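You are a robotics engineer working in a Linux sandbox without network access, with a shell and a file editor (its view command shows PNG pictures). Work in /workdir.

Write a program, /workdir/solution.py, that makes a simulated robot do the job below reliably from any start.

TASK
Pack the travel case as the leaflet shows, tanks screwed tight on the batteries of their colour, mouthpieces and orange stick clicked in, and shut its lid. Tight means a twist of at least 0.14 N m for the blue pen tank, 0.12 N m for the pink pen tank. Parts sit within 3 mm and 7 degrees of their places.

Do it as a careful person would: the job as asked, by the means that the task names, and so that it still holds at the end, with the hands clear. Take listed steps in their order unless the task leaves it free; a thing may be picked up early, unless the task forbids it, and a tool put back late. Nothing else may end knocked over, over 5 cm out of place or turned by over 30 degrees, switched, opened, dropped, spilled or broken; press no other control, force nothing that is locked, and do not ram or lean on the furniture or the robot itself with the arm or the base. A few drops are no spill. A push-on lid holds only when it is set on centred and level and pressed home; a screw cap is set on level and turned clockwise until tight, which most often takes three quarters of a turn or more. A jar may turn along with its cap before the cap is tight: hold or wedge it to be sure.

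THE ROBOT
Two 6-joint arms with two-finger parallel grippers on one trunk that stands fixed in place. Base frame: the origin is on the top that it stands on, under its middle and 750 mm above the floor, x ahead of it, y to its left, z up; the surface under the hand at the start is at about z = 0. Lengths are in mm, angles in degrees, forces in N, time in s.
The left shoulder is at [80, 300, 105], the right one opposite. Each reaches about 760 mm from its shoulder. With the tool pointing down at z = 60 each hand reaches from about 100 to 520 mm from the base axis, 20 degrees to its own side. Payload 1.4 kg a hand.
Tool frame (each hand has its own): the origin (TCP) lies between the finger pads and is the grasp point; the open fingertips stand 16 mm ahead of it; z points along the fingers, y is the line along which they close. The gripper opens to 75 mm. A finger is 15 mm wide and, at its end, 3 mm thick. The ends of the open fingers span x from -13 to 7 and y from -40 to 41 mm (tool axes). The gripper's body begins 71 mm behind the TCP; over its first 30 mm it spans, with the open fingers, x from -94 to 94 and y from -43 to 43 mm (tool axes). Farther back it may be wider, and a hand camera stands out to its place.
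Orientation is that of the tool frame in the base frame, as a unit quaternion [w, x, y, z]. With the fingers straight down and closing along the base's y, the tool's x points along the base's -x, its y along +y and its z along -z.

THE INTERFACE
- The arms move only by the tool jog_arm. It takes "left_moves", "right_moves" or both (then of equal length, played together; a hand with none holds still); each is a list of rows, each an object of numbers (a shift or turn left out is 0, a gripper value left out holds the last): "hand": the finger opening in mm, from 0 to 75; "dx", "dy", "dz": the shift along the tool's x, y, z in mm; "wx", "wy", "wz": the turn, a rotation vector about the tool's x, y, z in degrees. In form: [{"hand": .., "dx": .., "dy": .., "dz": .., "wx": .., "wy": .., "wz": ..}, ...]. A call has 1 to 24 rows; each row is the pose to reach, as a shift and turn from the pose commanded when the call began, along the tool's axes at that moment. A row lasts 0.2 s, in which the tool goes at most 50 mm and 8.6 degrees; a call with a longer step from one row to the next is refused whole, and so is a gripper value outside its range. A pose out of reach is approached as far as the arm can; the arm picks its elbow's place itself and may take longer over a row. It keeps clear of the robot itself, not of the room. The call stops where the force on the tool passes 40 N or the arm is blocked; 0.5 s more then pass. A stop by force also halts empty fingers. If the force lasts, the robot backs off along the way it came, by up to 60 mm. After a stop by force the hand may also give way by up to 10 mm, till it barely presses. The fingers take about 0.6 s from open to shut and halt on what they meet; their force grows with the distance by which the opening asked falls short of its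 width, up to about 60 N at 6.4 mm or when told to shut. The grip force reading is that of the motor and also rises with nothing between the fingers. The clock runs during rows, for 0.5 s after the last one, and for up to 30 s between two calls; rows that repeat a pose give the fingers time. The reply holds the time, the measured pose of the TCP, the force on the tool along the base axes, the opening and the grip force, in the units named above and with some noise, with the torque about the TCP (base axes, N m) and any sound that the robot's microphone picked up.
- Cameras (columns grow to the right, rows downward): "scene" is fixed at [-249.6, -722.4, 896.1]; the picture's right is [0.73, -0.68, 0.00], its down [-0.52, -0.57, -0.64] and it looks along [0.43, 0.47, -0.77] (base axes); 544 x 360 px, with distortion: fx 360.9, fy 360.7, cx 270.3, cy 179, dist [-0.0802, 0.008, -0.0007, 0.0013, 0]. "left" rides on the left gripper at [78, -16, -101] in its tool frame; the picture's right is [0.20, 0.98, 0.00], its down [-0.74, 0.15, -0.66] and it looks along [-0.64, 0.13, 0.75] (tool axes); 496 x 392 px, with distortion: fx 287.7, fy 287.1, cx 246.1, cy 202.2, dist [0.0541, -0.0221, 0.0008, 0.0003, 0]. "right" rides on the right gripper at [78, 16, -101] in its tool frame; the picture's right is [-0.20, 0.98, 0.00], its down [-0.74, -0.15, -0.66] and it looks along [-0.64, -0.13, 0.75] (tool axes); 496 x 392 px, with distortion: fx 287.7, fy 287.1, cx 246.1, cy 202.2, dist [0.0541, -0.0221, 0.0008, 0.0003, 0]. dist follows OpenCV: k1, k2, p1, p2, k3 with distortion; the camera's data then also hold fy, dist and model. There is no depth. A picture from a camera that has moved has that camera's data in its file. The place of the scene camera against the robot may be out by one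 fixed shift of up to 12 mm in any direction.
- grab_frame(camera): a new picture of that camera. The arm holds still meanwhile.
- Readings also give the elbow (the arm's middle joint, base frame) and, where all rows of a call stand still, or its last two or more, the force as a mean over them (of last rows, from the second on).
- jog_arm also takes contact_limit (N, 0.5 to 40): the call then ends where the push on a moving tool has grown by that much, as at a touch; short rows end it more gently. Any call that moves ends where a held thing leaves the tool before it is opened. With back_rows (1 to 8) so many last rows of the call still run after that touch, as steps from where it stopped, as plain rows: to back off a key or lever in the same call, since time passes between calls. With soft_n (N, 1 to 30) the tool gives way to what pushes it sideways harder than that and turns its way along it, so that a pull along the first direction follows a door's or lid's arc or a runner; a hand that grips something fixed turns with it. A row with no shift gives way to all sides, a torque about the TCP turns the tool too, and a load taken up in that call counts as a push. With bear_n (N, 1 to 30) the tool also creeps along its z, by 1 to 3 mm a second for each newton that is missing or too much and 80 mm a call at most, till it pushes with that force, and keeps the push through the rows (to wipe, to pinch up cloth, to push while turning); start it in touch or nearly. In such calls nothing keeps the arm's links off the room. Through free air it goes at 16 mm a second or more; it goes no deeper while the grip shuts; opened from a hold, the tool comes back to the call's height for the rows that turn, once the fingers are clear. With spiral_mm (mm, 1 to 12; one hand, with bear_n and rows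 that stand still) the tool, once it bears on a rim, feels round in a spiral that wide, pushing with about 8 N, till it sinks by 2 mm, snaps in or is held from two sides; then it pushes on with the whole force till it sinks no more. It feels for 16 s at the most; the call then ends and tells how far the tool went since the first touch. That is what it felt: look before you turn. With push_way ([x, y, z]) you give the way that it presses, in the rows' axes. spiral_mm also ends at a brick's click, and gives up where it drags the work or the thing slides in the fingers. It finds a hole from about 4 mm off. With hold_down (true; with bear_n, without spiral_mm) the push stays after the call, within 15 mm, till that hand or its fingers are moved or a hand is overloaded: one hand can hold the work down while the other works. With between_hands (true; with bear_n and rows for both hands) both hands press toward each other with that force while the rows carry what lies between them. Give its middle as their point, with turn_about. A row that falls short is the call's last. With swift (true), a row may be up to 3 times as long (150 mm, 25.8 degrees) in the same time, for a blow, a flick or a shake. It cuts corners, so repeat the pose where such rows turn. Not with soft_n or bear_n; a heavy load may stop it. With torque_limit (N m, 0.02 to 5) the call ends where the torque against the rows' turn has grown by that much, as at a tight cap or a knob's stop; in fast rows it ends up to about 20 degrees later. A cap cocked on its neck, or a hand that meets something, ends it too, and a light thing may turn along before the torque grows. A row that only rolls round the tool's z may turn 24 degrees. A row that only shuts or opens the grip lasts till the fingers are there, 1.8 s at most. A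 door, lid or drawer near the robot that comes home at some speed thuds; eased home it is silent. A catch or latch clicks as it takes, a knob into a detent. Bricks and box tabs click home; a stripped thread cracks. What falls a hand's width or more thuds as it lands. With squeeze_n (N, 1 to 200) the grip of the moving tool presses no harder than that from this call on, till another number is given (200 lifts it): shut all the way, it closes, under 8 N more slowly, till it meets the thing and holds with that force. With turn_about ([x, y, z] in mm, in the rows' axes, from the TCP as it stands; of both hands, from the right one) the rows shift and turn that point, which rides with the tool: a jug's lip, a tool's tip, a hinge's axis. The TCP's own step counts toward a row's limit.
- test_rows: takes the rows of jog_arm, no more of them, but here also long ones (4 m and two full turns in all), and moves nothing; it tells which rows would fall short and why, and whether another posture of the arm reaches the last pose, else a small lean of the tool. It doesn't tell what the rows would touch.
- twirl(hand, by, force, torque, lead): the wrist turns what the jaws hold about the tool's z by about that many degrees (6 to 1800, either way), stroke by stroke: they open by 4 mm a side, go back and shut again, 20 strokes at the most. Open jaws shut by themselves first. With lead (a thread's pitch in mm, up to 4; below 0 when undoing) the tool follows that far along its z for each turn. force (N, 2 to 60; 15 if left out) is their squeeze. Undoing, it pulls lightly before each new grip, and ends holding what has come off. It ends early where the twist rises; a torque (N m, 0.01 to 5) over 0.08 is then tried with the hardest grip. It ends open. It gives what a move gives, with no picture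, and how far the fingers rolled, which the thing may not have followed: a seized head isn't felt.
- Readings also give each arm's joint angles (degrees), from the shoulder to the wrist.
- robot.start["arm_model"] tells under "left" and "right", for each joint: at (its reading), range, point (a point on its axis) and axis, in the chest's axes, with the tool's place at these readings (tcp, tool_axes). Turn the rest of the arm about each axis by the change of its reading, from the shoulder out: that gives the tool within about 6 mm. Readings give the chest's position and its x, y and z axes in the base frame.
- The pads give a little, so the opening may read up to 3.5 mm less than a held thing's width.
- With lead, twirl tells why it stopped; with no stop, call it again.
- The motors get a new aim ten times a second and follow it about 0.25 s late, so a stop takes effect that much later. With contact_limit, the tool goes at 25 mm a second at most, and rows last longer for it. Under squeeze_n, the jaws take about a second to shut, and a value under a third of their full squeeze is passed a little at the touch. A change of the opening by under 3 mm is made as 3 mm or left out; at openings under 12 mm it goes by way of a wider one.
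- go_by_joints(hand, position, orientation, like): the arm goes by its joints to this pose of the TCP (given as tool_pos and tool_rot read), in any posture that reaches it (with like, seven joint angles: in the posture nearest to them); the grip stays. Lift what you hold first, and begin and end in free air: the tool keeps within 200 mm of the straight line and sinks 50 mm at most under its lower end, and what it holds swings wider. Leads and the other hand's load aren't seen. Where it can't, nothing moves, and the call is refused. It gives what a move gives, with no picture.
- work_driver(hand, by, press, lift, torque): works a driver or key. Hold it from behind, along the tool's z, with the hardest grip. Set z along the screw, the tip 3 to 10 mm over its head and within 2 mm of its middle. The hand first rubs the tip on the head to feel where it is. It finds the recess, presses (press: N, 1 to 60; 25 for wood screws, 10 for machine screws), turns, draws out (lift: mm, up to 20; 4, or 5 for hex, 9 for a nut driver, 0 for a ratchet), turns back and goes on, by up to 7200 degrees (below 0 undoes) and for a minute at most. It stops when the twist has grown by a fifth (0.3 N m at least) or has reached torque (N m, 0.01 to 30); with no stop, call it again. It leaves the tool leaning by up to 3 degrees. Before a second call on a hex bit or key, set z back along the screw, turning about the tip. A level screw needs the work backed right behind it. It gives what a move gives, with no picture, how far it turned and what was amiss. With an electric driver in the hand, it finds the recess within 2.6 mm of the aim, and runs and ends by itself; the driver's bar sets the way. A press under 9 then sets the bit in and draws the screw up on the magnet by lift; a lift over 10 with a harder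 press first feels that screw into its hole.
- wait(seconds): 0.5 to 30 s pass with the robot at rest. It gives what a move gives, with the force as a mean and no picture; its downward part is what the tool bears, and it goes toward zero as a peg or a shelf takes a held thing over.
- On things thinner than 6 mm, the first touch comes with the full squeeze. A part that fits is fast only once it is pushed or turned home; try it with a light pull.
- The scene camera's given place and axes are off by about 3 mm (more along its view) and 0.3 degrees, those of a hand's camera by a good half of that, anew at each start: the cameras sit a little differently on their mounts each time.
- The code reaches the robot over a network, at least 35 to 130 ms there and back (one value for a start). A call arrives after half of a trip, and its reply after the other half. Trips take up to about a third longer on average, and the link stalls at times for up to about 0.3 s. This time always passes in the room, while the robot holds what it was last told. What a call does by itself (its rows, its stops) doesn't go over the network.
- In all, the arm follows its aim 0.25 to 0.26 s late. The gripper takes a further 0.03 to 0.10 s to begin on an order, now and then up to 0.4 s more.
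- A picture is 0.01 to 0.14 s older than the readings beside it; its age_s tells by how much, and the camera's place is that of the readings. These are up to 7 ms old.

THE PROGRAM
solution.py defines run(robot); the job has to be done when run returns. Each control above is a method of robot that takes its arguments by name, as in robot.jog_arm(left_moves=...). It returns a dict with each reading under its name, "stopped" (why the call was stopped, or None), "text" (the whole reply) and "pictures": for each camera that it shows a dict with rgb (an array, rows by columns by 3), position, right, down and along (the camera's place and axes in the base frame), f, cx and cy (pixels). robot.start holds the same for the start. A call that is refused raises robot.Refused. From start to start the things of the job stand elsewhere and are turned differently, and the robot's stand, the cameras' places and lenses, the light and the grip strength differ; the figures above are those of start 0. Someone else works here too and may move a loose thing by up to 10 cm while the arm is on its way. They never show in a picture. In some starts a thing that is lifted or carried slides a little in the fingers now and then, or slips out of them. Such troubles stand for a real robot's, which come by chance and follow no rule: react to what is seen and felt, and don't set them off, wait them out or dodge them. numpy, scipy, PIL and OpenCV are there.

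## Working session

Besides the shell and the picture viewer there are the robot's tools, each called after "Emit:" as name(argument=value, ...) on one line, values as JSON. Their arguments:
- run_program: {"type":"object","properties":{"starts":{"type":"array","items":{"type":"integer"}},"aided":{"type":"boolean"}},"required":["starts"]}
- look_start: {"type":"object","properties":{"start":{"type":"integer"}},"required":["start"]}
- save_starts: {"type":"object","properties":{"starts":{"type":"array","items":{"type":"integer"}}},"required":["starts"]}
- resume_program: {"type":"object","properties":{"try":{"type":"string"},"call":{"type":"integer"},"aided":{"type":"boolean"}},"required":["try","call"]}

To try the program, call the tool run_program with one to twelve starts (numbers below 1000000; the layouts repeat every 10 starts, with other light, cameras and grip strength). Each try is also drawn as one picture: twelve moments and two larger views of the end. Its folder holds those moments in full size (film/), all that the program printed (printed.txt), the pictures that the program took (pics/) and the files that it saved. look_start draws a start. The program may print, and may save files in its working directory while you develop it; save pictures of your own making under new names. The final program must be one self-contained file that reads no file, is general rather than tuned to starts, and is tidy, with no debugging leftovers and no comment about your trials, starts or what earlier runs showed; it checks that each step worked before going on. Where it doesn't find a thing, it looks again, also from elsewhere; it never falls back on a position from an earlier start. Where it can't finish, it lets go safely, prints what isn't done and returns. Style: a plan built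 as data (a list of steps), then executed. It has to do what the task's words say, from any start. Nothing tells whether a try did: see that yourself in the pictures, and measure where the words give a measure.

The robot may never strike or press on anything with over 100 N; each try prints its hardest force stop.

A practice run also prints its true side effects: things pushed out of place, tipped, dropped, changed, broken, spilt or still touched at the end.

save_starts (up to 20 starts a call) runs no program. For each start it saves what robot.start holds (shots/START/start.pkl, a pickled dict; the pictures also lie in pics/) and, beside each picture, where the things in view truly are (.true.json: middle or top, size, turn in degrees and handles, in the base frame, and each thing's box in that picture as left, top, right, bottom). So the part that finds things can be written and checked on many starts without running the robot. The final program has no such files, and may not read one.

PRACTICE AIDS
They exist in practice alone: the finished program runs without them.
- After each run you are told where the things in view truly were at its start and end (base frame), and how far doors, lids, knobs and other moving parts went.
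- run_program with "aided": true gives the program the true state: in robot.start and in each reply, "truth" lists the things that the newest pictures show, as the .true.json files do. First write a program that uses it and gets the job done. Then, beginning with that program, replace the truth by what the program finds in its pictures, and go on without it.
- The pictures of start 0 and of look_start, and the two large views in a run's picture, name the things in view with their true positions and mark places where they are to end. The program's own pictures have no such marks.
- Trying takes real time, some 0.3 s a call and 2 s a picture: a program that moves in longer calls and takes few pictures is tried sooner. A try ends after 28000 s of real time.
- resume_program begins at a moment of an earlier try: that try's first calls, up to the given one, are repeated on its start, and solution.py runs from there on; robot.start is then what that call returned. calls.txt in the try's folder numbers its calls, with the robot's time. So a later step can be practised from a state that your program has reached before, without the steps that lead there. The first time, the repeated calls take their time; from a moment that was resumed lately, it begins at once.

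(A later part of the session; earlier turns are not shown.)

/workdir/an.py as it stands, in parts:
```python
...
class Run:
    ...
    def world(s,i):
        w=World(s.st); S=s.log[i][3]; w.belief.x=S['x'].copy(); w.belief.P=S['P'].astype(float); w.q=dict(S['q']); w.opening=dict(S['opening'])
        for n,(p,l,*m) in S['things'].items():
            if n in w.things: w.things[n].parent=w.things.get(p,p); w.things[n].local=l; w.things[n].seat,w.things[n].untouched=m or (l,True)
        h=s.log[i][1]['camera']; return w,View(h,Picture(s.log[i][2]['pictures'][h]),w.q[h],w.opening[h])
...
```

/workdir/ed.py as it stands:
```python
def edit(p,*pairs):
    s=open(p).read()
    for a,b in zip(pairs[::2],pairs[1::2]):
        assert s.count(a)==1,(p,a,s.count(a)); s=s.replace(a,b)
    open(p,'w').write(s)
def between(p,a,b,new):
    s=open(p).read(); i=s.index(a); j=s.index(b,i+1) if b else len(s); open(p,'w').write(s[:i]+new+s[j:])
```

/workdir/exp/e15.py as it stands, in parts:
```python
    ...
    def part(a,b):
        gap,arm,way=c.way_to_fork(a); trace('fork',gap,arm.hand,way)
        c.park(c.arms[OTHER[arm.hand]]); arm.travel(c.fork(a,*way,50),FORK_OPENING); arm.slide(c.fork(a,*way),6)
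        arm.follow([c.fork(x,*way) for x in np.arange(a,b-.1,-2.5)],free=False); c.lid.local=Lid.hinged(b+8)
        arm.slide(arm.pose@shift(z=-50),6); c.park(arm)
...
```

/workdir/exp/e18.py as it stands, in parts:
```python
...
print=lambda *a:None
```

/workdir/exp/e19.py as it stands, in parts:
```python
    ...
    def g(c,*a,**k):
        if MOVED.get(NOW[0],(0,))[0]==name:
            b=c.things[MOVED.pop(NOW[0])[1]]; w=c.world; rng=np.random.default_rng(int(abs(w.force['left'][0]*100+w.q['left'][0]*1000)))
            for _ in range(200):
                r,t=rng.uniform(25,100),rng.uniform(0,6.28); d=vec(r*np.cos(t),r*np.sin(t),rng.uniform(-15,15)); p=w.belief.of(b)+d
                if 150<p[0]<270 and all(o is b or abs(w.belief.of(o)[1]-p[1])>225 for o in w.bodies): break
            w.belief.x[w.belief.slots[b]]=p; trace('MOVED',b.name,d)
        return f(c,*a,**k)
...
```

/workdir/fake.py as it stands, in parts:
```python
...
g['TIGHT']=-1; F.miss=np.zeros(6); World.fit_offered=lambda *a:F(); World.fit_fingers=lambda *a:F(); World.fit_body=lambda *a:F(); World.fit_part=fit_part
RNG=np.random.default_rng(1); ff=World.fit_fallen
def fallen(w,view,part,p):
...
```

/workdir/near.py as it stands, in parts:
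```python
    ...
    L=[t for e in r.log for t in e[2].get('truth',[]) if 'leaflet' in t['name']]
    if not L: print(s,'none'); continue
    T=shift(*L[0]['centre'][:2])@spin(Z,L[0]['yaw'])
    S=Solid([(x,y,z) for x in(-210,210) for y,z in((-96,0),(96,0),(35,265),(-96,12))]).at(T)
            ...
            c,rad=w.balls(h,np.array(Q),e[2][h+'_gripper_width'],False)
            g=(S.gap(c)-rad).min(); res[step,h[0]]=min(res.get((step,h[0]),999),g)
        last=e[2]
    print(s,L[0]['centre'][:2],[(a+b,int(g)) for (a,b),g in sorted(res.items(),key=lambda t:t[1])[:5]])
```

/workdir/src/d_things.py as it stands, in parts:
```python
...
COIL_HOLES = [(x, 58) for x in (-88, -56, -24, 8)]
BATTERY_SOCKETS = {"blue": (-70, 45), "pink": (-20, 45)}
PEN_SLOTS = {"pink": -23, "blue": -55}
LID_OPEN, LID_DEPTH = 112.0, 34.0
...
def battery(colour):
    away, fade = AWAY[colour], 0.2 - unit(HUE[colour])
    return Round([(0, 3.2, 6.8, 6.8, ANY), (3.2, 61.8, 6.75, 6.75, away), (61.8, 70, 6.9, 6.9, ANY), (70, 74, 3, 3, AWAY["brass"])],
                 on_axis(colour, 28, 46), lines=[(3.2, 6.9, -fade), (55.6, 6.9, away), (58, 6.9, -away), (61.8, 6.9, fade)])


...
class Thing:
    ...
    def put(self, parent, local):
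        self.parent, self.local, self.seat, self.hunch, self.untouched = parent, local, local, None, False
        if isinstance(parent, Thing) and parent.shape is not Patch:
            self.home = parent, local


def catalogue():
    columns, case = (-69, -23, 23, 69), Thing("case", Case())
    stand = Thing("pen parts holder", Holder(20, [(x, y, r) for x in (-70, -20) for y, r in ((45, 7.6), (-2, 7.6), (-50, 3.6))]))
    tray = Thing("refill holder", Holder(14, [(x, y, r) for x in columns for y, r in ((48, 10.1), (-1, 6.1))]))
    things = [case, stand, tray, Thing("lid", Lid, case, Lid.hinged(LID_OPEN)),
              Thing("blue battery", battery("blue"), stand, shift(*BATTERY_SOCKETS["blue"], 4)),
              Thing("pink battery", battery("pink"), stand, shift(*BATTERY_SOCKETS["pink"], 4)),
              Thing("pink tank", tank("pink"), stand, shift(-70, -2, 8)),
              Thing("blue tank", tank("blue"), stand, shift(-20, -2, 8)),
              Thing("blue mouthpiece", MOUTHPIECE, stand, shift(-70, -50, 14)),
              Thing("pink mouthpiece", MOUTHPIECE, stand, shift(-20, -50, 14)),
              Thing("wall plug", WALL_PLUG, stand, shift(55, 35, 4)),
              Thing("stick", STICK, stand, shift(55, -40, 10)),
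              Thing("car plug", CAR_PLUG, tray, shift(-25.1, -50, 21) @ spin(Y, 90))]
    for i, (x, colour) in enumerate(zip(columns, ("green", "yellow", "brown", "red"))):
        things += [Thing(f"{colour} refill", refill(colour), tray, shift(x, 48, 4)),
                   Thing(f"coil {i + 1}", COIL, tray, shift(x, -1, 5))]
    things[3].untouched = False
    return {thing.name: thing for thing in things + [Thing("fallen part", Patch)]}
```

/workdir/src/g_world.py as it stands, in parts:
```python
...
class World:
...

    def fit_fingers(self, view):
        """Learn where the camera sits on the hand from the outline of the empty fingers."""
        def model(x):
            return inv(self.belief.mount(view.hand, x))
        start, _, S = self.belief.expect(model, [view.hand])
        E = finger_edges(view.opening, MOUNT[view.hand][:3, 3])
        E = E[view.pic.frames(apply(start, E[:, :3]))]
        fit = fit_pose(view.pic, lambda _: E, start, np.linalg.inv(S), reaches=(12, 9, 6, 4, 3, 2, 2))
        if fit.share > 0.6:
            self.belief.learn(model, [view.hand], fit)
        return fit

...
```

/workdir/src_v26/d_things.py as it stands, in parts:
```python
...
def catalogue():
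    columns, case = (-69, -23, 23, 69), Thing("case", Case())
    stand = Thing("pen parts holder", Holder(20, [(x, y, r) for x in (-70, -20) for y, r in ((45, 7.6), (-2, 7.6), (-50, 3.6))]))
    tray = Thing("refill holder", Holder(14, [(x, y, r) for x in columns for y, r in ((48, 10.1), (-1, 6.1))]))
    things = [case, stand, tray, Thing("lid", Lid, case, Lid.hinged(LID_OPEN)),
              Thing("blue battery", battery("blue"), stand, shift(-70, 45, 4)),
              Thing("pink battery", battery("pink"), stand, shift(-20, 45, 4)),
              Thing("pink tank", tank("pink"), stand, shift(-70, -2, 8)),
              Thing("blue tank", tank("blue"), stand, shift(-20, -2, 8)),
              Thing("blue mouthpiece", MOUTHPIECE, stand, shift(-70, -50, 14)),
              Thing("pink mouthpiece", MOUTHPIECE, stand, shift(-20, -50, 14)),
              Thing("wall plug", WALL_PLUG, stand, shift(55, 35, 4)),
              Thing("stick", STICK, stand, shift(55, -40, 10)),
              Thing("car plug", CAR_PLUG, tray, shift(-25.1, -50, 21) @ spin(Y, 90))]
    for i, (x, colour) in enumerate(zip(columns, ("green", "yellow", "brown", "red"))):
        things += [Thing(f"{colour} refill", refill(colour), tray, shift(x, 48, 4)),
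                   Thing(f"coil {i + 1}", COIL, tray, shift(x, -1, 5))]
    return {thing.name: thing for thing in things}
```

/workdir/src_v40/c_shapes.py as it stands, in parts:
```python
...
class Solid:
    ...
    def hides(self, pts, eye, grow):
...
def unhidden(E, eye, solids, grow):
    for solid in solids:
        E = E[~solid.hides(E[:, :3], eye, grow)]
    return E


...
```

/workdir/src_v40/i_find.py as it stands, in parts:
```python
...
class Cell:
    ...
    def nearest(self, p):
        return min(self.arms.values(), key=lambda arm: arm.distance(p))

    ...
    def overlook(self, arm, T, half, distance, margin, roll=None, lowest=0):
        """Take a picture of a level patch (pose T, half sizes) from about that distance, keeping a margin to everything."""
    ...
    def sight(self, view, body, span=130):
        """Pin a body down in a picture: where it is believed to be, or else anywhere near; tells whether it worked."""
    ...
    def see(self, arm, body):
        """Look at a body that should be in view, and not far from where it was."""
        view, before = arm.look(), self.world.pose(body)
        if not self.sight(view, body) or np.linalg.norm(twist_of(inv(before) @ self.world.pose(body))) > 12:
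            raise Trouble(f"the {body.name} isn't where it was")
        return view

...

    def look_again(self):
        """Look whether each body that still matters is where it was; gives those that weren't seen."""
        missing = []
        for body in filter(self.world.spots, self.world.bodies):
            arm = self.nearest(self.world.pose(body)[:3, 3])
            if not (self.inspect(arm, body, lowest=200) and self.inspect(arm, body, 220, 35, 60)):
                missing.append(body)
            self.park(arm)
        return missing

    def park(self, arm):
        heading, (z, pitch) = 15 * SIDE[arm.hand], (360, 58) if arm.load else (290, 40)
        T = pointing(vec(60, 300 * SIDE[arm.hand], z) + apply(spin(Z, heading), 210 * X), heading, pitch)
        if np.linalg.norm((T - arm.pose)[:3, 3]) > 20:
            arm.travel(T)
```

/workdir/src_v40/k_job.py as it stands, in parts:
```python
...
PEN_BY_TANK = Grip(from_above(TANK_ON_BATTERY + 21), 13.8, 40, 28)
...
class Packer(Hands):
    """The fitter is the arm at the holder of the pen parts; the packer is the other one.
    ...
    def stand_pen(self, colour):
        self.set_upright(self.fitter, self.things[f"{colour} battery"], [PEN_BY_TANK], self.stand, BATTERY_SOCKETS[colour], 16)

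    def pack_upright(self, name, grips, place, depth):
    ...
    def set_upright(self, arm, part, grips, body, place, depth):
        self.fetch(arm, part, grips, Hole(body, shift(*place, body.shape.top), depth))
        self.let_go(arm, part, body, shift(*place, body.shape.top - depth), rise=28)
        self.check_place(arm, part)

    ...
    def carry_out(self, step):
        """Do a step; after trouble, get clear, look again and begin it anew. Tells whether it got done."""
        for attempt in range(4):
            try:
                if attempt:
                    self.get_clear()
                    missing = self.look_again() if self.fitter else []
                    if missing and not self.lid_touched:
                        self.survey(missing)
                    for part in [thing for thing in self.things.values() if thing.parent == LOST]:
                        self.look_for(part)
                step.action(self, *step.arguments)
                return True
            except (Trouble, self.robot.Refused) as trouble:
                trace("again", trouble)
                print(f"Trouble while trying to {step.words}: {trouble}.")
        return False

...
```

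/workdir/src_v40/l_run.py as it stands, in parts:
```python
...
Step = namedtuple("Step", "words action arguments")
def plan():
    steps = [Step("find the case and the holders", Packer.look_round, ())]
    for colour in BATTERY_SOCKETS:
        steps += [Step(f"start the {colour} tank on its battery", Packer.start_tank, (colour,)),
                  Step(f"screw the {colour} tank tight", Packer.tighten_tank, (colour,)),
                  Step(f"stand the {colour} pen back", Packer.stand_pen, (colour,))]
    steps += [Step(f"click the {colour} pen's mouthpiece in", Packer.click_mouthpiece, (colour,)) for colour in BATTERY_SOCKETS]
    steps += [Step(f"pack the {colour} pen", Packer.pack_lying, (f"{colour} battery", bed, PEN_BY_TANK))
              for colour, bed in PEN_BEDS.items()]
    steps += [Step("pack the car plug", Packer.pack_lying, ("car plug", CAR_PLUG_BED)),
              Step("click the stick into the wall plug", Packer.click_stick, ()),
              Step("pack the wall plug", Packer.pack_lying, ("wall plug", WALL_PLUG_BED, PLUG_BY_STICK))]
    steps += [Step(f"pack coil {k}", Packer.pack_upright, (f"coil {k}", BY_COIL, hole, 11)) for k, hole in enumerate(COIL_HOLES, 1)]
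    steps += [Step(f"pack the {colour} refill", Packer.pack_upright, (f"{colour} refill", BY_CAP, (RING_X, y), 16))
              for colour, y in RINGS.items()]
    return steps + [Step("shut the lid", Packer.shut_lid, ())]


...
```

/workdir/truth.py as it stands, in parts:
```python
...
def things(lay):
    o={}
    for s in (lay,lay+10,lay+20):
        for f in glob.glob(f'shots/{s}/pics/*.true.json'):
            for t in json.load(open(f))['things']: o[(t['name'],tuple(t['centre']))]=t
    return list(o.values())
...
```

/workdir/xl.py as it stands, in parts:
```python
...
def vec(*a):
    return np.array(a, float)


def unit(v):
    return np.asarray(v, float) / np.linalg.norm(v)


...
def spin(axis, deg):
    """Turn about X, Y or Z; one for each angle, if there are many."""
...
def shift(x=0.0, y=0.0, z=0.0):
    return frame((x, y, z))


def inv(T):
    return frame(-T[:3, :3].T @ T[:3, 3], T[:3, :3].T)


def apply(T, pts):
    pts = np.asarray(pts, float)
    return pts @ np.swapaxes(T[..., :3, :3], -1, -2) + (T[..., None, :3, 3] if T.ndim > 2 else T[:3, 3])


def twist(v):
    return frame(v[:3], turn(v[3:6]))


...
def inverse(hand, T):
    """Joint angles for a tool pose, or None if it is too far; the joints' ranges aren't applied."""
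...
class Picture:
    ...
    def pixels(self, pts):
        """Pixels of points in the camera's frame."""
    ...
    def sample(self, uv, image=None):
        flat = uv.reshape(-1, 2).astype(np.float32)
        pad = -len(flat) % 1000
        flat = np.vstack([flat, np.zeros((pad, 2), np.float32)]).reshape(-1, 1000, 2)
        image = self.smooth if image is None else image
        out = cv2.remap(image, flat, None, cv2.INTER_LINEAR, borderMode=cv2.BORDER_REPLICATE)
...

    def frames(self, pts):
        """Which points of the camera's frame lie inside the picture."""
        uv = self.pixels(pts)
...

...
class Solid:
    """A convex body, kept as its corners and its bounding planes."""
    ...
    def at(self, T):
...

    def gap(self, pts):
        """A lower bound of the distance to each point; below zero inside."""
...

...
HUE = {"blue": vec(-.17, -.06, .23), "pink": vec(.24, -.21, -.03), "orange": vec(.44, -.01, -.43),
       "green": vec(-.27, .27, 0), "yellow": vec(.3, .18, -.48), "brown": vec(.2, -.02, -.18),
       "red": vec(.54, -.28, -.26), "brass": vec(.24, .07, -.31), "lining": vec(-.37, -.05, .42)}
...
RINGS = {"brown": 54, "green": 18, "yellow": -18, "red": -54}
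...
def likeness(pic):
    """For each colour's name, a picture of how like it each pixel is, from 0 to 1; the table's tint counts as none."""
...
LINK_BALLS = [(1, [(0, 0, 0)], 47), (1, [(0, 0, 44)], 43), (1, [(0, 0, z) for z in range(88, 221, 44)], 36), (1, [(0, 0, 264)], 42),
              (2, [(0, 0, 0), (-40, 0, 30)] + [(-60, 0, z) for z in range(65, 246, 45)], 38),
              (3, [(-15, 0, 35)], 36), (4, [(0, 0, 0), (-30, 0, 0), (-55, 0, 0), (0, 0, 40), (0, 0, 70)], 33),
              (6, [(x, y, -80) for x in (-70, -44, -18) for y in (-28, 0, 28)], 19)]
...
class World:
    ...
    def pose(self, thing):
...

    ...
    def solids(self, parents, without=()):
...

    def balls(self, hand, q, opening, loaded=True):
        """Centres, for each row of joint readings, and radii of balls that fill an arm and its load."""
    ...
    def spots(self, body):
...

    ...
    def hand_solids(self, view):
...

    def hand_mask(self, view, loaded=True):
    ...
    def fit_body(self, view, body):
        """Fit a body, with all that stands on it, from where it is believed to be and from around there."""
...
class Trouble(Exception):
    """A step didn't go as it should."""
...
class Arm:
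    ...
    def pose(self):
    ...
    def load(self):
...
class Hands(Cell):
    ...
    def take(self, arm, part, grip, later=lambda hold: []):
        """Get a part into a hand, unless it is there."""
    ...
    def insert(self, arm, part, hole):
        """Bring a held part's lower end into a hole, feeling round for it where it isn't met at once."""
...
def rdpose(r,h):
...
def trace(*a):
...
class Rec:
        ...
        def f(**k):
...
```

```bash
cd /workdir && python3 near.py 43; python3 near.py 41; head -30 runs/043_start124/trace.txt | cut -c1-150; cat > /tmp/a.py <<'EOF'
import pickle
st,log=pickle.load(open('runs/043_start124/log.pkl','rb')); last=None
for i,e in enumerate([[0,0,st]]+log):
    for t in e[2].get('truth',[]):
        if 'leaflet' in t['name'] and (t['centre'],t['yaw'])!=last: last=t['centre'],t['yaw']; print(i-1,e[0],last)
EOF
python3 /tmp/a.py
```

```text
120 none
121 [485.0, 68.0] [('0l', 55), ('22l', 58), ('0r', 66), ('12l', 109), ('14r', 113)]
122 none
123 [451.0, 146.0] [('22l', 22), ('0l', 63), ('5r', 83), ('2r', 84), ('0r', 98)]
124 none
125 [483.0, 61.0] [('22l', 39), ('0l', 68), ('14r', 101), ('15r', 110), ('2r', 113)]
126 none
127 [-139.0, -375.0] [('9r', 72), ('22l', 76), ('0r', 92), ('8r', 94), ('1r', 99)]
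128 [498.0, 154.0] [('22l', 25), ('0l', 36), ('14r', 86), ('15r', 90), ('16r', 94)]
129 none
100 [514.0, 103.0] [('0l', 49), ('22l', 63), ('16r', 108), ('15r', 109), ('17r', 110)]
101 [485.0, 68.0] [('0l', 57), ('22l', 58), ('0r', 67), ('12l', 110), ('14r', 113)]
102 [-150.0, -276.0] [('22r', 69), ('7r', 70), ('9r', 70), ('8r', 71), ('4r', 73)]
103 none
104 none
105 none
106 [480.0, 131.0] [('22l', 56), ('0l', 86), ('5r', 97), ('17r', 117), ('16r', 121)]
107 none
108 none
109 none
0 ===== 0 find the case and the holders
15 guess case [0.47 230.00 -222.00 270.00] 0.33
15 guess pen parts holder [0.56 191.00 60.00 278.00] 0.16
15 guess refill holder [0.45 197.00 -465.00 264.00] 0.11
17 sight case 1.00 449 0.97 [225.26 -230.35 269.73]
19 sight case 1.00 448 1.13 [221.25 -231.31 270.62]
21 sight case 0.99 449 2.25 [219.50 -230.17 269.93]
25 wide pen parts holder 0.82 480 2.92
25 sight pen parts holder 0.82 480 2.92 [172.86 40.16 278.00]
27 sight pen parts holder 0.82 470 2.09 [167.53 50.02 278.01]
29 sight pen parts holder 0.88 476 2.84 [165.33 48.10 276.96]
33 sight pen parts holder 0.89 672 2.31 [170.76 49.30 278.06]
35 sight pen parts holder 0.88 537 1.67 [170.64 49.38 278.05]
38 sight pen parts holder 0.87 585 2.41 [170.65 48.96 278.04]
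43 sight refill holder 0.92 529 1.83 [186.54 -477.39 264.75]
45 sight refill holder 0.74 531 2.10 [186.87 -477.36 265.00]
47 sight refill holder 0.84 621 2.32 [186.52 -477.41 265.02]
48 ===== 1 start the blue tank on its battery
48 lean blue tank 0.00
51 sight pen parts holder 0.84 522 1.81 [170.55 49.17 278.16]
51 part blue tank 0.94 73 [-0.02 -0.17 0.00 -0.26 -0.00 0.00]
53 sight pen parts holder 0.88 405 2.95 [170.74 49.16 278.13]
53 part blue tank 0.82 70 [-0.00 -0.08 0.00 -0.10 -0.23 0.00]
58 grip blue tank 12.80
59 sight pen parts holder 0.88 441 2.29 [170.33 49.22 278.12]
61 load blue tank 0.93 51 [0.31 -0.07 0.21 0.67 0.17 0.03] [-0.80 -0.39 37.36] [0.10 0.67 -57.30]
64 sight pen parts holder 0.86 240 1.49 [170.15 49.74 278.22]
64 part blue battery 0.72 44 [-0.01 0.00 -0.00 -0.09 -0.18 0.00]
64 load blue tank 0.89 47 [0.22 -0.04 0.31 0.21 0.13 0.01] [-0.90 -0.14 37.46] [0.14 0.21 -57.30]
66 sight pen parts holder 0.88 184 1.03 [170.09 49.88 278.23]
```

```bash
cd /workdir && python3 - <<'EOF'
from ed import *
edit('near.py','''    if not L: print(s,'none'); continue
''','''    K={0:(514,103,-94),1:(485,68,-78),3:(451,146,-88),4:(512,41,-93),5:(483,61,-83),6:(480,131,-87),8:(498,154,-95),9:(465,88,-97),7:(-139,-375,93),2:(-150,-276,90)}[s%10]
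    L=L or [dict(centre=list(K[:2]),yaw=K[2])]
''','''res[step,h[0]]=min(res.get((step,h[0]),999),g)''','''res[step,h[0]]=min(res.get((step,h[0]),(999,)),(g,i))''','''(a+b,int(g)) for''','''(a+b,int(g[0]),g[1]) for''','[:5]])','[:3]])')
EOF
python3 near.py 43; python3 near.py 41
```

```text
120 [514, 103] [('0l', 49, 1), ('22l', 64, 792), ('16r', 106, 658)]
121 [485.0, 68.0] [('0l', 55, 1), ('22l', 58, 809), ('0r', 66, 5)]
122 [-150, -276] [('9r', 64, 356), ('8r', 69, 336), ('22r', 70, 793)]
123 [451.0, 146.0] [('22l', 22, 852), ('0l', 63, 1), ('5r', 83, 220)]
124 [512, 41] [('0l', 52, 1), ('22l', 65, 816), ('17r', 110, 691)]
125 [483.0, 61.0] [('22l', 39, 800), ('0l', 68, 1), ('14r', 101, 600)]
126 [480, 131] [('22l', 56, 791), ('0l', 85, 1), ('2r', 97, 161)]
127 [-139.0, -375.0] [('9r', 72, 377), ('22l', 76, 808), ('0r', 92, 9)]
128 [498.0, 154.0] [('22l', 25, 806), ('0l', 36, 1), ('14r', 86, 611)]
129 [465, 88] [('22l', 0, 811), ('0l', 11, 1), ('14r', 54, 619)]
100 [514.0, 103.0] [('0l', 49, 1), ('22l', 63, 844), ('16r', 108, 705)]
101 [485.0, 68.0] [('0l', 57, 1), ('22l', 58, 885), ('0r', 67, 5)]
102 [-150.0, -276.0] [('22r', 69, 843), ('7r', 70, 310), ('9r', 70, 363)]
103 [451, 146] [('22l', 23, 804), ('0l', 63, 1), ('5r', 79, 200)]
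104 [512, 41] [('0l', 51, 1), ('22l', 65, 816), ('17r', 110, 696)]
105 [483, 61] [('22l', 38, 816), ('0l', 68, 1), ('2r', 71, 157)]
106 [480.0, 131.0] [('22l', 56, 808), ('0l', 86, 1), ('5r', 97, 288)]
107 [-139, -375] [('2r', 68, 144), ('22l', 76, 782), ('9r', 94, 377)]
108 [498, 154] [('22l', 25, 776), ('0l', 35, 1), ('14r', 81, 584)]
109 [465, 88] [('22l', 0, 820), ('0l', 11, 1), ('14r', 53, 621)]
```

```bash
cd /workdir && cat > /tmp/a.py <<'EOF'
import sys
sys.path.insert(0,'/workdir')
from an import *
for s,K,calls in ((129,(465,88,-97),(1,810,811,812,813)),(123,(451,146,-88),(852,)),(128,(498,154,-95),(806,))):
    r=Run(43,s); T=shift(*K[:2])@spin(Z,K[2])
    S=Solid([(x,y,z) for x in(-210,210) for y,z in((-96,0),(96,0),(35,265),(-96,12))]).at(T)
    w=World(r.st); w.belief.x=r.log[r.pics[-1]][3]['x']
    for i in calls:
        e=r.log[i]
        if 'left_moves' not in e[1]: continue
        last=[x for x in [[0,0,r.st]]+r.log[:i] if x[0]!='grab_frame'][-1][2]; rows=e[1]['left_moves']
        Q=[inverse('left',rdpose(last,'left')@twist([x.get(a,0) for a in('dx','dy','dz','wx','wy','wz')])) for x in rows]
        c,rad=w.balls('left',np.array(Q),e[2]['left_gripper_width'],False); g=S.gap(c)-rad; a,b=np.unravel_index(g.argmin(),g.shape)
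        print(s,i,len(rows),'row',a,'ball',b,'r',rad[b],c[a,b].round(),'gap',g.min().round(),'tcp end',e[2]['left_tool_pos'])
    print([l for l in open(r.d+'/trace.txt') if ' lid ' in l][:2])
print([ (k,len(p),r) for k,p,r in LINK_BALLS])
EOF
python3 /tmp/a.py
```

```text
129 1 3 row 0 ball 73 r 14.0 [468. 228. 226.] gap 12.0 tcp end [397.4, 296.2, 173.7]
129 810 24 row 23 ball 66 r 14.0 [419. -65. 203.] gap 12.0 tcp end [385.4, -89.1, 174.1]
129 811 9 row 8 ball 66 r 14.0 [ 415. -103.  177.] gap -1.0 tcp end [380.1, -127.1, 142.3]
129 812 24 row 0 ball 66 r 14.0 [ 414. -102.  179.] gap 1.0 tcp end [242.8, -124.6, 138.1]
129 813 24 row 0 ball 29 r 20.0 [271. -10. 134.] gap 111.0 tcp end [175.5, -123.5, 54.2]
['809 lid 22.51 left [-1 30 0 1]\n', '822 lid seen 0.00 17905.00\n']
123 852 24 row 23 ball 66 r 14.0 [413. -39. 192.] gap 22.0 tcp end [369.3, -76.9, 178.0]
['851 lid 19.43 left [-1 30 -20 1]\n', '864 lid seen 0.00 22158.00\n']
128 806 9 row 8 ball 66 r 14.0 [424. -64. 178.] gap 26.0 tcp end [381.9, -117.5, 160.1]
['804 lid 22.51 left [-1 30 0 1]\n', '817 lid seen 0.00 15671.00\n']
[(1, 1, 47), (1, 1, 43), (1, 4, 36), (1, 1, 42), (2, 7, 38), (3, 1, 36), (4, 5, 33), (6, 9, 19)]
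```

View /workdir/runs/043_start129/film.png

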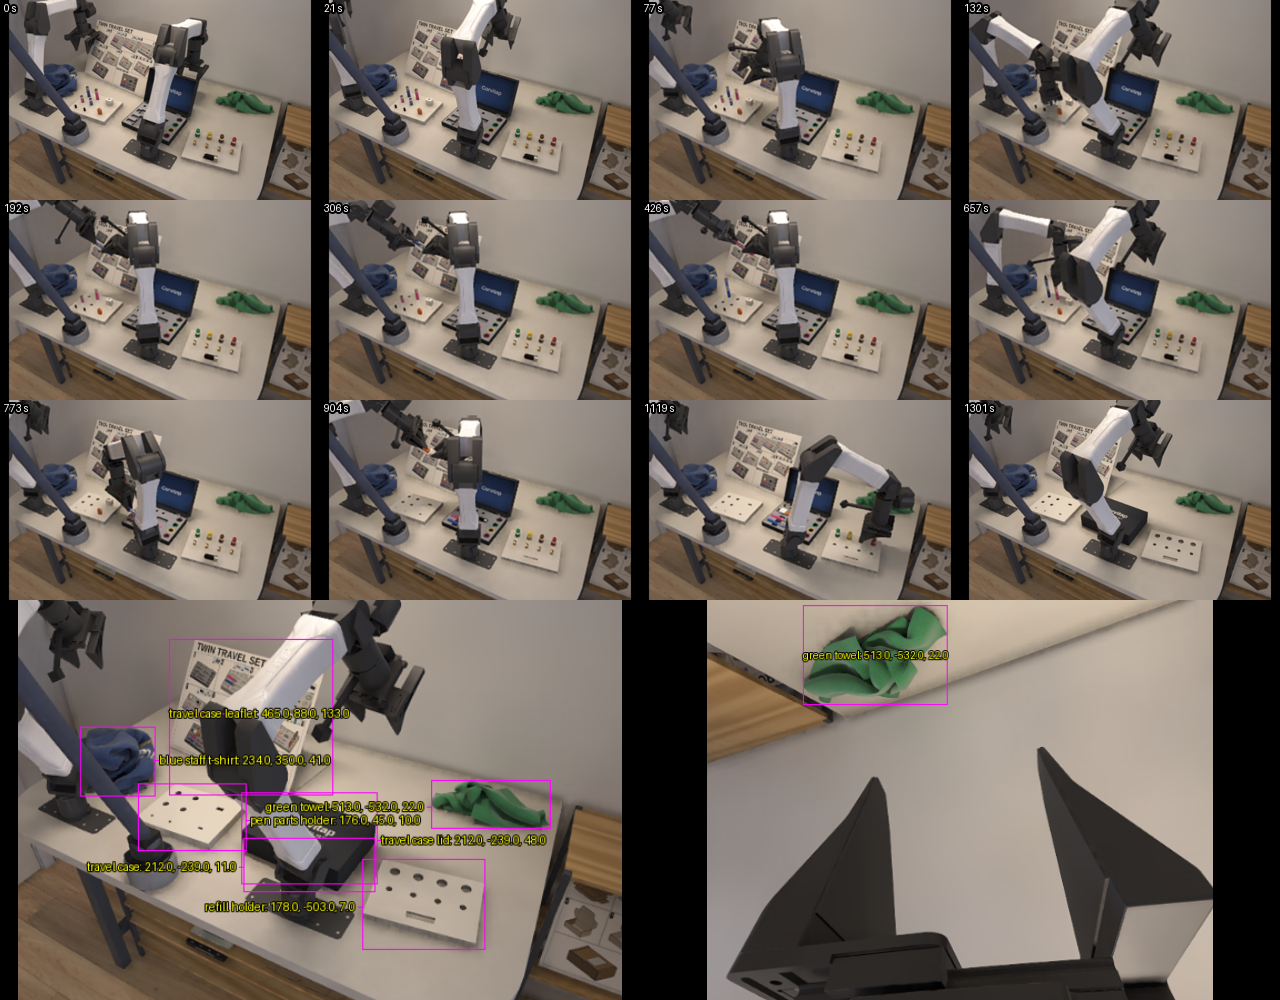

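```bash
cd /workdir && cat src/e_search.py; sed -n 1,60p src/b_vis.py; grep -c Traceback runs/0{28,30,33,35,41,42,43}_*/trace.txt | grep -v ":0"
```

```text
# ---------------------------------------------------------------- finding a body anywhere in a picture

GRID = 3.0


def likeness(pic):
    """For each colour's name, a picture of how like it each pixel is, from 0 to 1; the table's tint counts as none."""
    logs = np.log(pic.smooth + 10)
    small = cv2.resize(logs, None, fx=1 / 8, fy=1 / 8, interpolation=cv2.INTER_AREA)
    light = small.mean(2)
    bright, cast = (small - light[..., None])[light > np.median(light)], np.zeros(3)
    for spread in (0.12, 0.06, 0.04, 0.04):
        cast = np.average(bright, 0, np.exp(-0.5 * np.sum(np.square(bright - cast), 1) / spread ** 2) + 1e-12)
    white = cv2.GaussianBlur(cv2.dilate(light, np.ones((13, 13), np.uint8)), (0, 0), 4)
    dark = cv2.resize(white, (pic.width, pic.height)) - logs.mean(2)
    tint = logs - cast - logs.mean(2, keepdims=True)
    strength = np.linalg.norm(tint, axis=2)
    maps = {"black": (dark - 0.6) / 0.4 - 4 * np.maximum(strength - 0.15, 0), "white": (0.6 - dark) / 0.3,
            "foam": np.minimum((tint[..., 2] - tint[..., 0]) / 0.06, np.minimum((0.25 - strength) / 0.1, (1.1 - dark) / 0.3))}
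    for name, hue in HUE.items():
        along = tint @ unit(hue)
        maps[name] = (along - 1.3 * np.sqrt(np.maximum(strength ** 2 - along ** 2, 0)) - 0.04) / 0.14
    return {name: np.clip(m, 0, 1).astype(np.float32) for name, m in maps.items()}


def search(pic, camera, hidden, spots, middle, half, count=3):
    """The places (score, x, y, yaw) near middle at which a body's coloured spots suit the picture best."""
    pad = int(max(np.linalg.norm(p[:2]) for p, _ in spots) / GRID) + 2
    xs, ys = (middle[k] + GRID * np.arange(-int(half[k] / GRID) - pad, int(half[k] / GRID) + pad) for k in range(2))
    ground = np.stack(np.meshgrid(xs, ys, [0.0], indexing="ij"), -1)[:, :, 0]
    maps, views, layers = likeness(pic), {}, []
    for p, colour in spots:
        z = round(p[2] / 2) * 2
        if (z, colour) not in views:
            pts = apply(inv(camera), ground + z * Z)
            uv = pic.pixels(pts)
            seen = (pic.frames(pts) & (pic.sample(uv, hidden) < 0.5)).astype(np.float32)
            like = pic.sample(uv, maps[colour]) * seen
            if colour in HUE and colour != "lining":
                like = cv2.dilate(like, np.ones((2, 2), np.uint8)) - 1.5 * cv2.blur(like, (17, 17))
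            elif colour == "black":
                like = like - 0.7 * cv2.blur(like, (21, 21))
            views[z, colour] = (np.maximum(like, 0) - 0.3) * seen
        layers.append(views[z, colour])
    n, m = len(xs) - 2 * pad, len(ys) - 2 * pad
    best, heading = np.full((n, m), -np.inf, np.float32), np.zeros((n, m))
    for yaw in range(0, 360, 2):
        score = np.zeros((n, m), np.float32)
        for layer, (i, j, _) in zip(layers, np.rint(apply(spin(Z, yaw), [p for p, _ in spots]) / GRID).astype(int) + pad):
            score += layer[i:i + n, j:j + m]
        heading[score > best] = yaw
        np.maximum(best, score, out=best)
    found = []
    for _ in range(count):
        i, j = np.unravel_index(best.argmax(), best.shape)
        found.append((best[i, j] / len(spots), xs[i + pad], ys[j + pad], heading[i, j]))
        best[max(i - 8, 0):i + 9, max(j - 8, 0):j + 9] = -np.inf
    return found


# ---------------------------------------------------------------- pictures and edge fitting

class Picture:
    """One picture with its lens, and the camera's pose as the robot reads it."""

    def __init__(self, data):
        self.rgb = np.asarray(data["rgb"], np.float32)
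        self.height, self.width = self.rgb.shape[:2]
        self.f = vec(data["f"], data.get("fy", data["f"]))
        self.c = vec(data["cx"], data["cy"])
        self.dist = np.asarray(data.get("dist", np.zeros(5)), float)
        axes = np.array([data["right"], data["down"], data["along"]], float).T
        self.pose = frame(data["position"], Rotation.from_matrix(axes).as_matrix())
        self.smooth = cv2.GaussianBlur(self.rgb, (0, 0), 0.6)

    def pixels(self, pts):
        """Pixels of points in the camera's frame."""
        depth = np.maximum(pts[..., 2], 1.0)
        x, y = np.clip(pts[..., 0] / depth, -1.4, 1.4), np.clip(pts[..., 1] / depth, -1.4, 1.4)
        k1, k2, p1, p2, k3 = self.dist
        r2 = np.minimum(x * x + y * y, 1.6)
        k = 1 + r2 * (k1 + r2 * (k2 + r2 * k3))
        return np.stack([x * k + 2 * p1 * x * y + p2 * (r2 + 2 * x * x),
                         y * k + p1 * (r2 + 2 * y * y) + 2 * p2 * x * y], -1) * self.f + self.c

    def sample(self, uv, image=None):
        flat = uv.reshape(-1, 2).astype(np.float32)
        pad = -len(flat) % 1000
        flat = np.vstack([flat, np.zeros((pad, 2), np.float32)]).reshape(-1, 1000, 2)
        image = self.smooth if image is None else image
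        out = cv2.remap(image, flat, None, cv2.INTER_LINEAR, borderMode=cv2.BORDER_REPLICATE)
        return out.reshape(-1, *image.shape[2:])[:uv.size // 2].reshape(uv.shape[:-1] + image.shape[2:])

    def frames(self, pts):
        """Which points of the camera's frame lie inside the picture."""
        uv = self.pixels(pts)
        return (pts[..., 2] > 20) & (uv > 3).all(-1) & (uv[..., 0] < self.width - 4) & (uv[..., 1] < self.height - 4)

    def dark(self):
        grey = self.smooth.mean(2)
        return grey < 0.45 * np.percentile(grey, 95)

    def silhouette(self, bodies):
        """A mask of convex bodies, each given by points in the camera's frame."""
        mask = np.zeros((self.height, self.width), np.float32)
        for pts in bodies:
            cv2.fillConvexPoly(mask, cv2.convexHull(np.rint(self.pixels(pts)).astype(np.int32)), 1)
        return mask


def edges(points, along, outward, change, slack=0.0):
    """Edge samples as rows: point, direction, the way out of the shape, the colour's change on that way, slack in pixels."""
    points = np.atleast_2d(points)
    return np.hstack([points] + [np.broadcast_to(a, points.shape) for a in (along, outward, change)] + [0 * points[:, :1] + slack])


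def straight_edge(a, b, outward, change, step=2.5, trim=1.0, slack=0.0):
    a, b = np.asarray(a, float), np.asarray(b, float)
```

```bash
cd /workdir && grep -n "def hides" -B1 -A14 src/c_shapes.py; grep -n "def unhidden" -A8 src/*.py; cat > /tmp/a.py <<'EOF'
import sys,re,glob,collections
sys.path.insert(0,'/workdir')
from an import *
def hues(w,view,parts):
    camera,maps=inv(w.camera(view)),likeness(view.pic); hidden=w.hand_mask(view); table=[]
    for place in parts:
        pts=apply(camera@w.pose(place),[p for p,_ in place.shape.spots])
        uv=view.pic.pixels(pts); shown=view.pic.frames(pts)&(view.pic.sample(uv,hidden)<.5)
        for solid in w.solids(w.bodies,[place]): shown&=~solid.at(camera).hides(pts,np.zeros(3),2)
        table.append([view.pic.sample(uv,maps[part.shape.spots[0][1]])@shown/len(pts) for part in parts])
    return np.array(table)
G={'pen parts holder':[['blue battery','pink battery'],['blue tank','pink tank']],'refill holder':[[c+' refill' for c in RINGS]]}
M=collections.defaultdict(list)
for n in (33,35,41,43):
  for d in sorted(glob.glob(f'runs/{n:03d}_start*')):
    s=int(d.split('start')[1]); T=open(d+'/trace.txt').read().split('===== 1 ')[0]; r=Run(n,s)
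    for b,groups in G.items():
        I=[int(m) for m in re.findall(r'(\d+) sight '+b,T)][:3]; tabs=[[] for g in groups]
        for i in I:
            w,view=r.world(i-1); f=w.fit_body(view,w.things[b])
            if f.share<.5: continue
            f.take()
            for k,g in enumerate(groups): tabs[k].append(hues(w,view,[w.things[x] for x in g]))
        for g,t in zip(groups,tabs):
            for tag,V in (('all',sum(t)),('last2',sum(t[-2:])),('last',t[-1]),('mid',t[-2])):
                sc=[V[range(len(g)),list(p)].sum() for p in itertools.permutations(range(len(g)))]
                M[g[0],tag].append((round(sc[0]-max(sc[1:]),2),s))
for k,v in M.items(): print(k,sorted(v)[:5],np.median([a for a,_ in v]))
EOF
python3 /tmp/a.py
```

```text
21-
22:    def hides(self, pts, eye, grow):
23-        near = pts @ self.planes[:, :3].T + self.planes[:, 3] - grow
24-        far = self.planes[:, :3] @ eye + self.planes[:, 3] - grow
25-        cut = near / np.where(np.abs(near - far) < 1e-9, 1e-9, near - far)
26-        enter = np.where(near > 0, cut, 0).max(1)
27-        leave = np.where(far > 0, cut, 1).min(1)
28-        return (enter < leave) & ~((near > 0) & (far > 0)).any(1)
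29-
30-
31-def box(x, y, z):
32-    return Solid([(a, b, c) for a in x for b in y for c in z])
33-
34-
35-def drum(z0, z1, r0, r1):
36-    a = np.arange(12) * np.pi / 6
src/c_shapes.py:40:def unhidden(E, eye, solids, grow):
src/c_shapes.py-41-    for solid in solids:
src/c_shapes.py-42-        E = E[~solid.hides(E[:, :3], eye, grow)]
src/c_shapes.py-43-    return E
src/c_shapes.py-44-
src/c_shapes.py-45-
src/c_shapes.py-46-NO_EDGES = np.zeros((0, 13))
src/c_shapes.py-47-ANY, LIGHTER = vec(0, 0, 0), vec(1, 1, 1)
src/c_shapes.py-48-
('blue battery', 'all') [(np.float32(1.5), 124), (np.float32(1.54), 74), (np.float32(1.92), 122), (np.float32(1.97), 102), (np.float32(2.34), 127)] 3.16
('blue battery', 'last2') [(np.float32(-0.01), 74), (np.float32(1.29), 129), (np.float32(1.34), 64), (np.float32(1.44), 60), (np.float32(1.5), 63)] 1.72
('blue battery', 'last') [(np.float32(-0.45), 60), (np.float32(-0.44), 124), (np.float32(-0.34), 74), (np.float32(-0.29), 75), (np.float32(-0.22), 105)] 0.060000002
('blue battery', 'mid') [(np.float32(0.33), 74), (np.float32(0.93), 82), (np.float32(1.0), 63), (np.float32(1.32), 67), (np.float32(1.36), 127)] 1.65
('blue tank', 'all') [(np.float32(0.06), 120), (np.float32(0.07), 74), (np.float32(0.09), 80), (np.float32(0.1), 82), (np.float32(0.15), 101)] 0.835
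('blue tank', 'last2') [(np.float32(0.04), 66), (np.float32(0.04), 120), (np.float32(0.06), 82), (np.float32(0.07), 74), (np.float32(0.09), 80)] 0.485
('blue tank', 'last') [(np.float32(-0.15), 109), (np.float32(0.0), 60), (np.float32(0.0), 61), (np.float32(0.0), 62), (np.float32(0.0), 64)] 0.0
('blue tank', 'mid') [(np.float32(0.04), 66), (np.float32(0.04), 120), (np.float32(0.06), 82), (np.float32(0.07), 74), (np.float32(0.09), 80)] 0.47
('brown refill', 'all') [(np.float32(0.18), 125), (np.float32(0.22), 69), (np.float32(0.24), 81), (np.float32(0.25), 105), (np.float32(0.31), 62)] 0.82
('brown refill', 'last2') [(np.float32(-0.18), 62), (np.float32(-0.0), 81), (np.float32(0.02), 125), (np.float32(0.03), 107), (np.float32(0.12), 105)] 0.48000002
('brown refill', 'last') [(np.float32(-0.25), 127), (np.float32(0.0), 74), (np.float32(0.0), 77), (np.float32(-0.0), 81), (np.float32(0.0), 103)] 0.105000004
('brown refill', 'mid') [(np.float32(-0.41), 62), (np.float32(0.0), 61), (np.float32(0.0), 63), (np.float32(0.0), 65), (np.float32(0.0), 68)] 0.32
```

```bash
cd /workdir && grep -n "class Round" -A22 src/c_shapes.py | cut -c1-170; cat > /tmp/a.py <<'EOF'
import sys,re,glob,collections
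sys.path.insert(0,'/workdir')
from an import *
BAND={'battery':(24,50),'tank':(16,33),'refill':(32,39)}
def tints(w,view,part):
    pose=inv(w.camera(view))@w.pose(part); eye=inv(pose)[:3,3]; kind=part.name.split()[1]
    front=unit(eye*vec(1,1,0))*6.7
    pts=apply(pose,[apply(spin(Z,a),front)+z*Z for a in(-30,0,30) for z in np.linspace(*BAND[kind],5)])
    pts=unhidden(pts,np.zeros(3),[s.at(inv(w.camera(view))) for s in w.solids(w.bodies,[part])]+w.hand_solids(view),3)
    pts=pts[view.pic.frames(pts)]
    if not len(pts): return np.zeros((0,3))
    L=np.log(view.pic.sample(view.pic.pixels(pts))+10); return L-L.mean(1,keepdims=True)
G={'pen parts holder':[['blue battery','pink battery'],['blue tank','pink tank']],'refill holder':[[c+' refill' for c in RINGS]]}
M=collections.defaultdict(list); TT=collections.defaultdict(list)
for n in (33,35,41,43):
  for d in sorted(glob.glob(f'runs/{n:03d}_start*')):
    s=int(d.split('start')[1]); T=open(d+'/trace.txt').read().split('===== 1 ')[0]; r=Run(n,s)
    for b,groups in G.items():
        I=[int(m) for m in re.findall(r'(\d+) sight '+b,T)][:3]; S=collections.defaultdict(list)
        for i in I:
            w,view=r.world(i-1); f=w.fit_body(view,w.things[b])
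            if f.share<.5: continue
            f.take()
            for x in sum(groups,[]): S[x].append(tints(w,view,w.things[x]))
        for g in groups:
            t=np.array([np.median(np.vstack(S[x]),0) for x in g]); H=np.array([HUE[x.split()[0]] for x in g])
            sc=[np.sum(t*H[list(p)]) for p in itertools.permutations(range(len(g)))]
            M[g[0]].append((round(float(sc[0]-max(sc[1:])),3),s,min(len(np.vstack(S[x])) for x in g)))
            for x,a in zip(g,t-t.mean(0)+H.mean(0)): TT[x].append(a)
for k,v in M.items(): print(k,sorted(v)[:5],np.median([a[0] for a in v]),'least n',min(a[2] for a in v))
for k,v in TT.items(): print(k,np.mean(v,0),np.std(v,0))
EOF
python3 /tmp/a.py
```

```text
50:class Round:
51-    """A turned part along its z: sections (z0, z1, r0, r1, change at its outline), lines round it, and a bore on top."""
52-
53-    def __init__(self, sections, spots, lines=(), bore=None):
54-        self.sections, self.spots, self.lines, self.bore = sections, spots, lines, bore
55-        self.length, self.thickness = sections[-1][1], 2 * max(s[2] for s in sections)
56-        self.solids = [drum(*s[:4]) for s in sections]
57-        profile = [(0, 0, None)]
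58-        for z0, z1, r0, r1, change in sections:
59-            profile += [(r0, z0, change)] * (abs(r0 - profile[-1][0]) > 0.5) + [(r1, z1, change)]
60-        profile.append((0, self.length, None))
61-        normals = [unit((b[1] - a[1], a[0] - b[0])) for a, b in zip(profile, profile[1:])]
62-        self.corners = [(r, z, change, m, n) for (r, z, change), m, n in zip(profile[1:], normals, normals[1:])
63-                        if change is not None and m[0] * n[1] - m[1] * n[0] > 0.05]
64-
65-    def outline(self, eye):
66-        far, way = max(math.hypot(eye[0], eye[1]), 1e-6), math.atan2(eye[1], eye[0])
67-        found, step = [NO_EDGES], 1.2 * np.linalg.norm(eye) / far
68-
69-        def ring(r, z):
70-            E = round_edge(z * Z, r, ANY, round(12 + 3.5 * r))
71-            return E, np.c_[E[:, 6:9] @ eye - r, np.full(len(E), eye[2] - z)]
72-
blue battery [(0.171, 102, 18), (0.192, 122, 18), (0.197, 126, 45), (0.206, 63, 30), (0.226, 124, 30)] 0.2975 least n 18
blue tank [(0.077, 102, 32), (0.08, 122, 33), (0.085, 82, 45), (0.088, 126, 45), (0.096, 73, 45)] 0.127 least n 15
brown refill [(0.103, 108, 15), (0.112, 68, 15), (0.119, 61, 30), (0.119, 103, 30), (0.122, 128, 15)] 0.154 least n 15
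blue battery [-0.2  -0.06  0.27] [0.05 0.03 0.05]
pink battery [ 0.27 -0.21 -0.07] [0.05 0.03 0.05]
blue tank [-0.07 -0.08  0.15] [0.03 0.02 0.01]
pink tank [ 0.14 -0.19  0.05] [0.03 0.02 0.01]
brown refill [ 0.2  -0.03 -0.17] [0.01 0.01 0.01]
green refill [-0.24  0.25 -0.01] [0.06 0.03 0.03]
yellow refill [ 0.32  0.19 -0.51] [0.02 0.02 0.04]
red refill [ 0.49 -0.26 -0.23] [0.05 0.04 0.01]
```

```bash
cd /workdir && cp -r src src_v43 && cat > /tmp/e5.py <<'EOF'
from ed import *
edit('src/g_world.py','''    def fit_fingers(self, view):''','''    def tints(self, view, part):
        """How the colour leans from grey at the points down a turned part's wall that the camera can see."""
        camera = inv(self.camera(view))
        pose = camera @ self.pose(part)
        front = unit(inv(pose)[:3, 3] * vec(1, 1, 0))
        wall = apply(pose, [r * front + z * Z for z0, z1, r, _, _ in part.shape.sections if z1 - z0 > 9 for z in np.arange(z0 + 1, z1, 1.5)])
        others = [solid.at(camera) for solid in self.solids(self.bodies, [part])] + self.hand_solids(view)
        wall = unhidden(wall[view.pic.frames(wall)], np.zeros(3), others, 3)
        logs = np.log(view.pic.sample(view.pic.pixels(wall)) + 10) if len(wall) else np.zeros((0, 3))
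        return list(logs - logs.mean(1, keepdims=True))

    def fit_fingers(self, view):''')
edit('src/i_find.py','''    def look_again(self):''','''    def tell_colours(self, kind, colours):
        """See which of the parts of a kind stands in which of their sockets."""
        world, parts = self.world, [self.things[f"{colour} {kind}"] for colour in colours]
        body, tints = parts[0].parent, [[] for _ in parts]
        arm = self.nearest(world.pose(body)[:3, 3])
        for roll in (None, 60, -60, 0, 100, -100):
            view = self.overlook(arm, world.pose(body), (90, 65), 260, 35, roll)
            if self.sight(view, body):
                tints = [known + world.tints(view, part) for known, part in zip(tints, parts)]
            if min(map(len, tints)) >= 12:
                break
        else:
            raise Trouble(f"not every {kind} was seen")
        self.park(arm)
        seen = [(part.seat, np.median(known, 0)) for part, known in zip(parts, tints)]
        trace("tints", kind, [len(t) for t in tints], sorted(sum(tint @ HUE[c] for (_, tint), c in zip(o, colours)) for o in itertools.permutations(seen))[::-1][:2], sum(tint @ HUE[c] for (_, tint), c in zip(seen, colours)))
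        seen = max(itertools.permutations(seen), key=lambda order: sum(tint @ HUE[c] for (_, tint), c in zip(order, colours)))
        for part, (seat, _) in zip(parts, seen):
            part.put(body, seat)
            part.untouched = True

    def look_again(self):''')
edit('src/k_job.py','''        self.set_upright(self.fitter, self.things[f"{colour} battery"], [PEN_BY_TANK], self.stand, BATTERY_SOCKETS[colour], 16)
''','''        battery = self.things[f"{colour} battery"]
        self.set_upright(self.fitter, battery, [PEN_BY_TANK], self.stand, battery.home[1][:2, 3], 16)
''','''        except (Trouble, self.robot.Refused) as trouble:
            print(f"Trouble while letting''','''        except (Trouble, ValueError, self.robot.Refused) as trouble:
            print(f"Trouble while letting''','''            except (Trouble, self.robot.Refused) as trouble:
                trace''','''            except (Trouble, ValueError, self.robot.Refused) as trouble:
                trace''')
edit('src/l_run.py','''    for colour in BATTERY_SOCKETS:
''','''    steps += [Step(f"tell the colour of each {kind}", Packer.tell_colours, (kind, colours))
              for kind, colours in (("battery", PEN_SLOTS), ("tank", PEN_SLOTS), ("refill", RINGS))]
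    for colour in PEN_COLOURS:
''','''(colour,)) for colour in BATTERY_SOCKETS]''','''(colour,)) for colour in PEN_COLOURS]''','''("battery", PEN_SLOTS), ("tank", PEN_SLOTS)''','''("battery", PEN_COLOURS), ("tank", PEN_COLOURS)''')
edit('src/d_things.py','''BATTERY_SOCKETS = {"blue": (-70, 45), "pink": (-20, 45)}
''','''PEN_COLOURS = "blue", "pink"
''','''shift(*BATTERY_SOCKETS["blue"], 4)''','shift(-70, 45, 4)','''shift(*BATTERY_SOCKETS["pink"], 4)''','shift(-20, 45, 4)',
'''def catalogue():
''','''def catalogue():
    """All things, the parts in their holders; which colour is in which socket is only a guess till it has been seen."""
''')
edit('fake.py','''RNG=np.random''','''World.tints=lambda w,view,part:[HUE[part.name.split()[0]]]*12
RNG=np.random''')
EOF
PYTHONPATH=. python3 /tmp/e5.py && grep -n BATTERY_SOCKETS src/* exp/e1[3689].py *.py | grep -v "^xl\|^solution\|^final_" | cut -c1-100; ./mk.sh && cat > /tmp/a.py <<'EOF'
import sys,re,glob,collections
sys.path.insert(0,'/workdir')
from an import *
G={'pen parts holder':[['blue battery','pink battery'],['blue tank','pink tank']],'refill holder':[[c+' refill' for c in RINGS]]}
M=collections.defaultdict(list)
for n in (33,35,41,43):
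  for d in sorted(glob.glob(f'runs/{n:03d}_start*')):
    s=int(d.split('start')[1]); T=open(d+'/trace.txt').read().split('===== 1 ')[0]; r=Run(n,s)
    for b,groups in G.items():
        I=[int(m) for m in re.findall(r'(\d+) sight '+b,T)][:3]; V=[]
        for i in I:
            w,view=r.world(i-1); f=w.fit_body(view,w.things[b])
            if f.share>.5: f.take(); V.append((w,view))
        for g in groups:
            S=[[] for x in g]
            for k,(w,view) in enumerate(V):
                S=[a+w.tints(view,w.things[x]) for a,x in zip(S,g)]
                if min(map(len,S))>=12: break
            t=np.array([np.median(a,0) for a in S]); H=np.array([HUE[x.split()[0]] for x in g])
            sc=[np.sum(t*H[list(p)]) for p in itertools.permutations(range(len(g)))]
            M[g[0]].append((round(float(sc[0]-max(sc[1:])),3),s,min(map(len,S)),k+1))
for k,v in M.items(): print(k,sorted(v)[:5],np.median([a[0] for a in v]),'least n',min(a[2] for a in v),collections.Counter(a[3] for a in v))
EOF
python3 /tmp/a.py
```

```text
blue battery [(0.128, 102, 38, 3), (0.156, 122, 39, 3), (0.169, 62, 38, 3), (0.197, 126, 29, 1), (0.242, 103, 29, 1)] 0.325 least n 29 Counter({1: 36, 3: 3, 2: 1})
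blue tank [(0.051, 126, 15, 1), (0.077, 73, 15, 1), (0.08, 102, 15, 1), (0.087, 122, 15, 1), (0.091, 82, 15, 1)] 0.1445 least n 14 Counter({1: 28, 2: 12})
brown refill [(0.015, 108, 14, 1), (0.021, 61, 14, 1), (0.022, 60, 14, 1), (0.029, 68, 14, 1), (0.04, 124, 14, 1)] 0.096 least n 14 Counter({1: 24, 2: 12, 3: 4})
```

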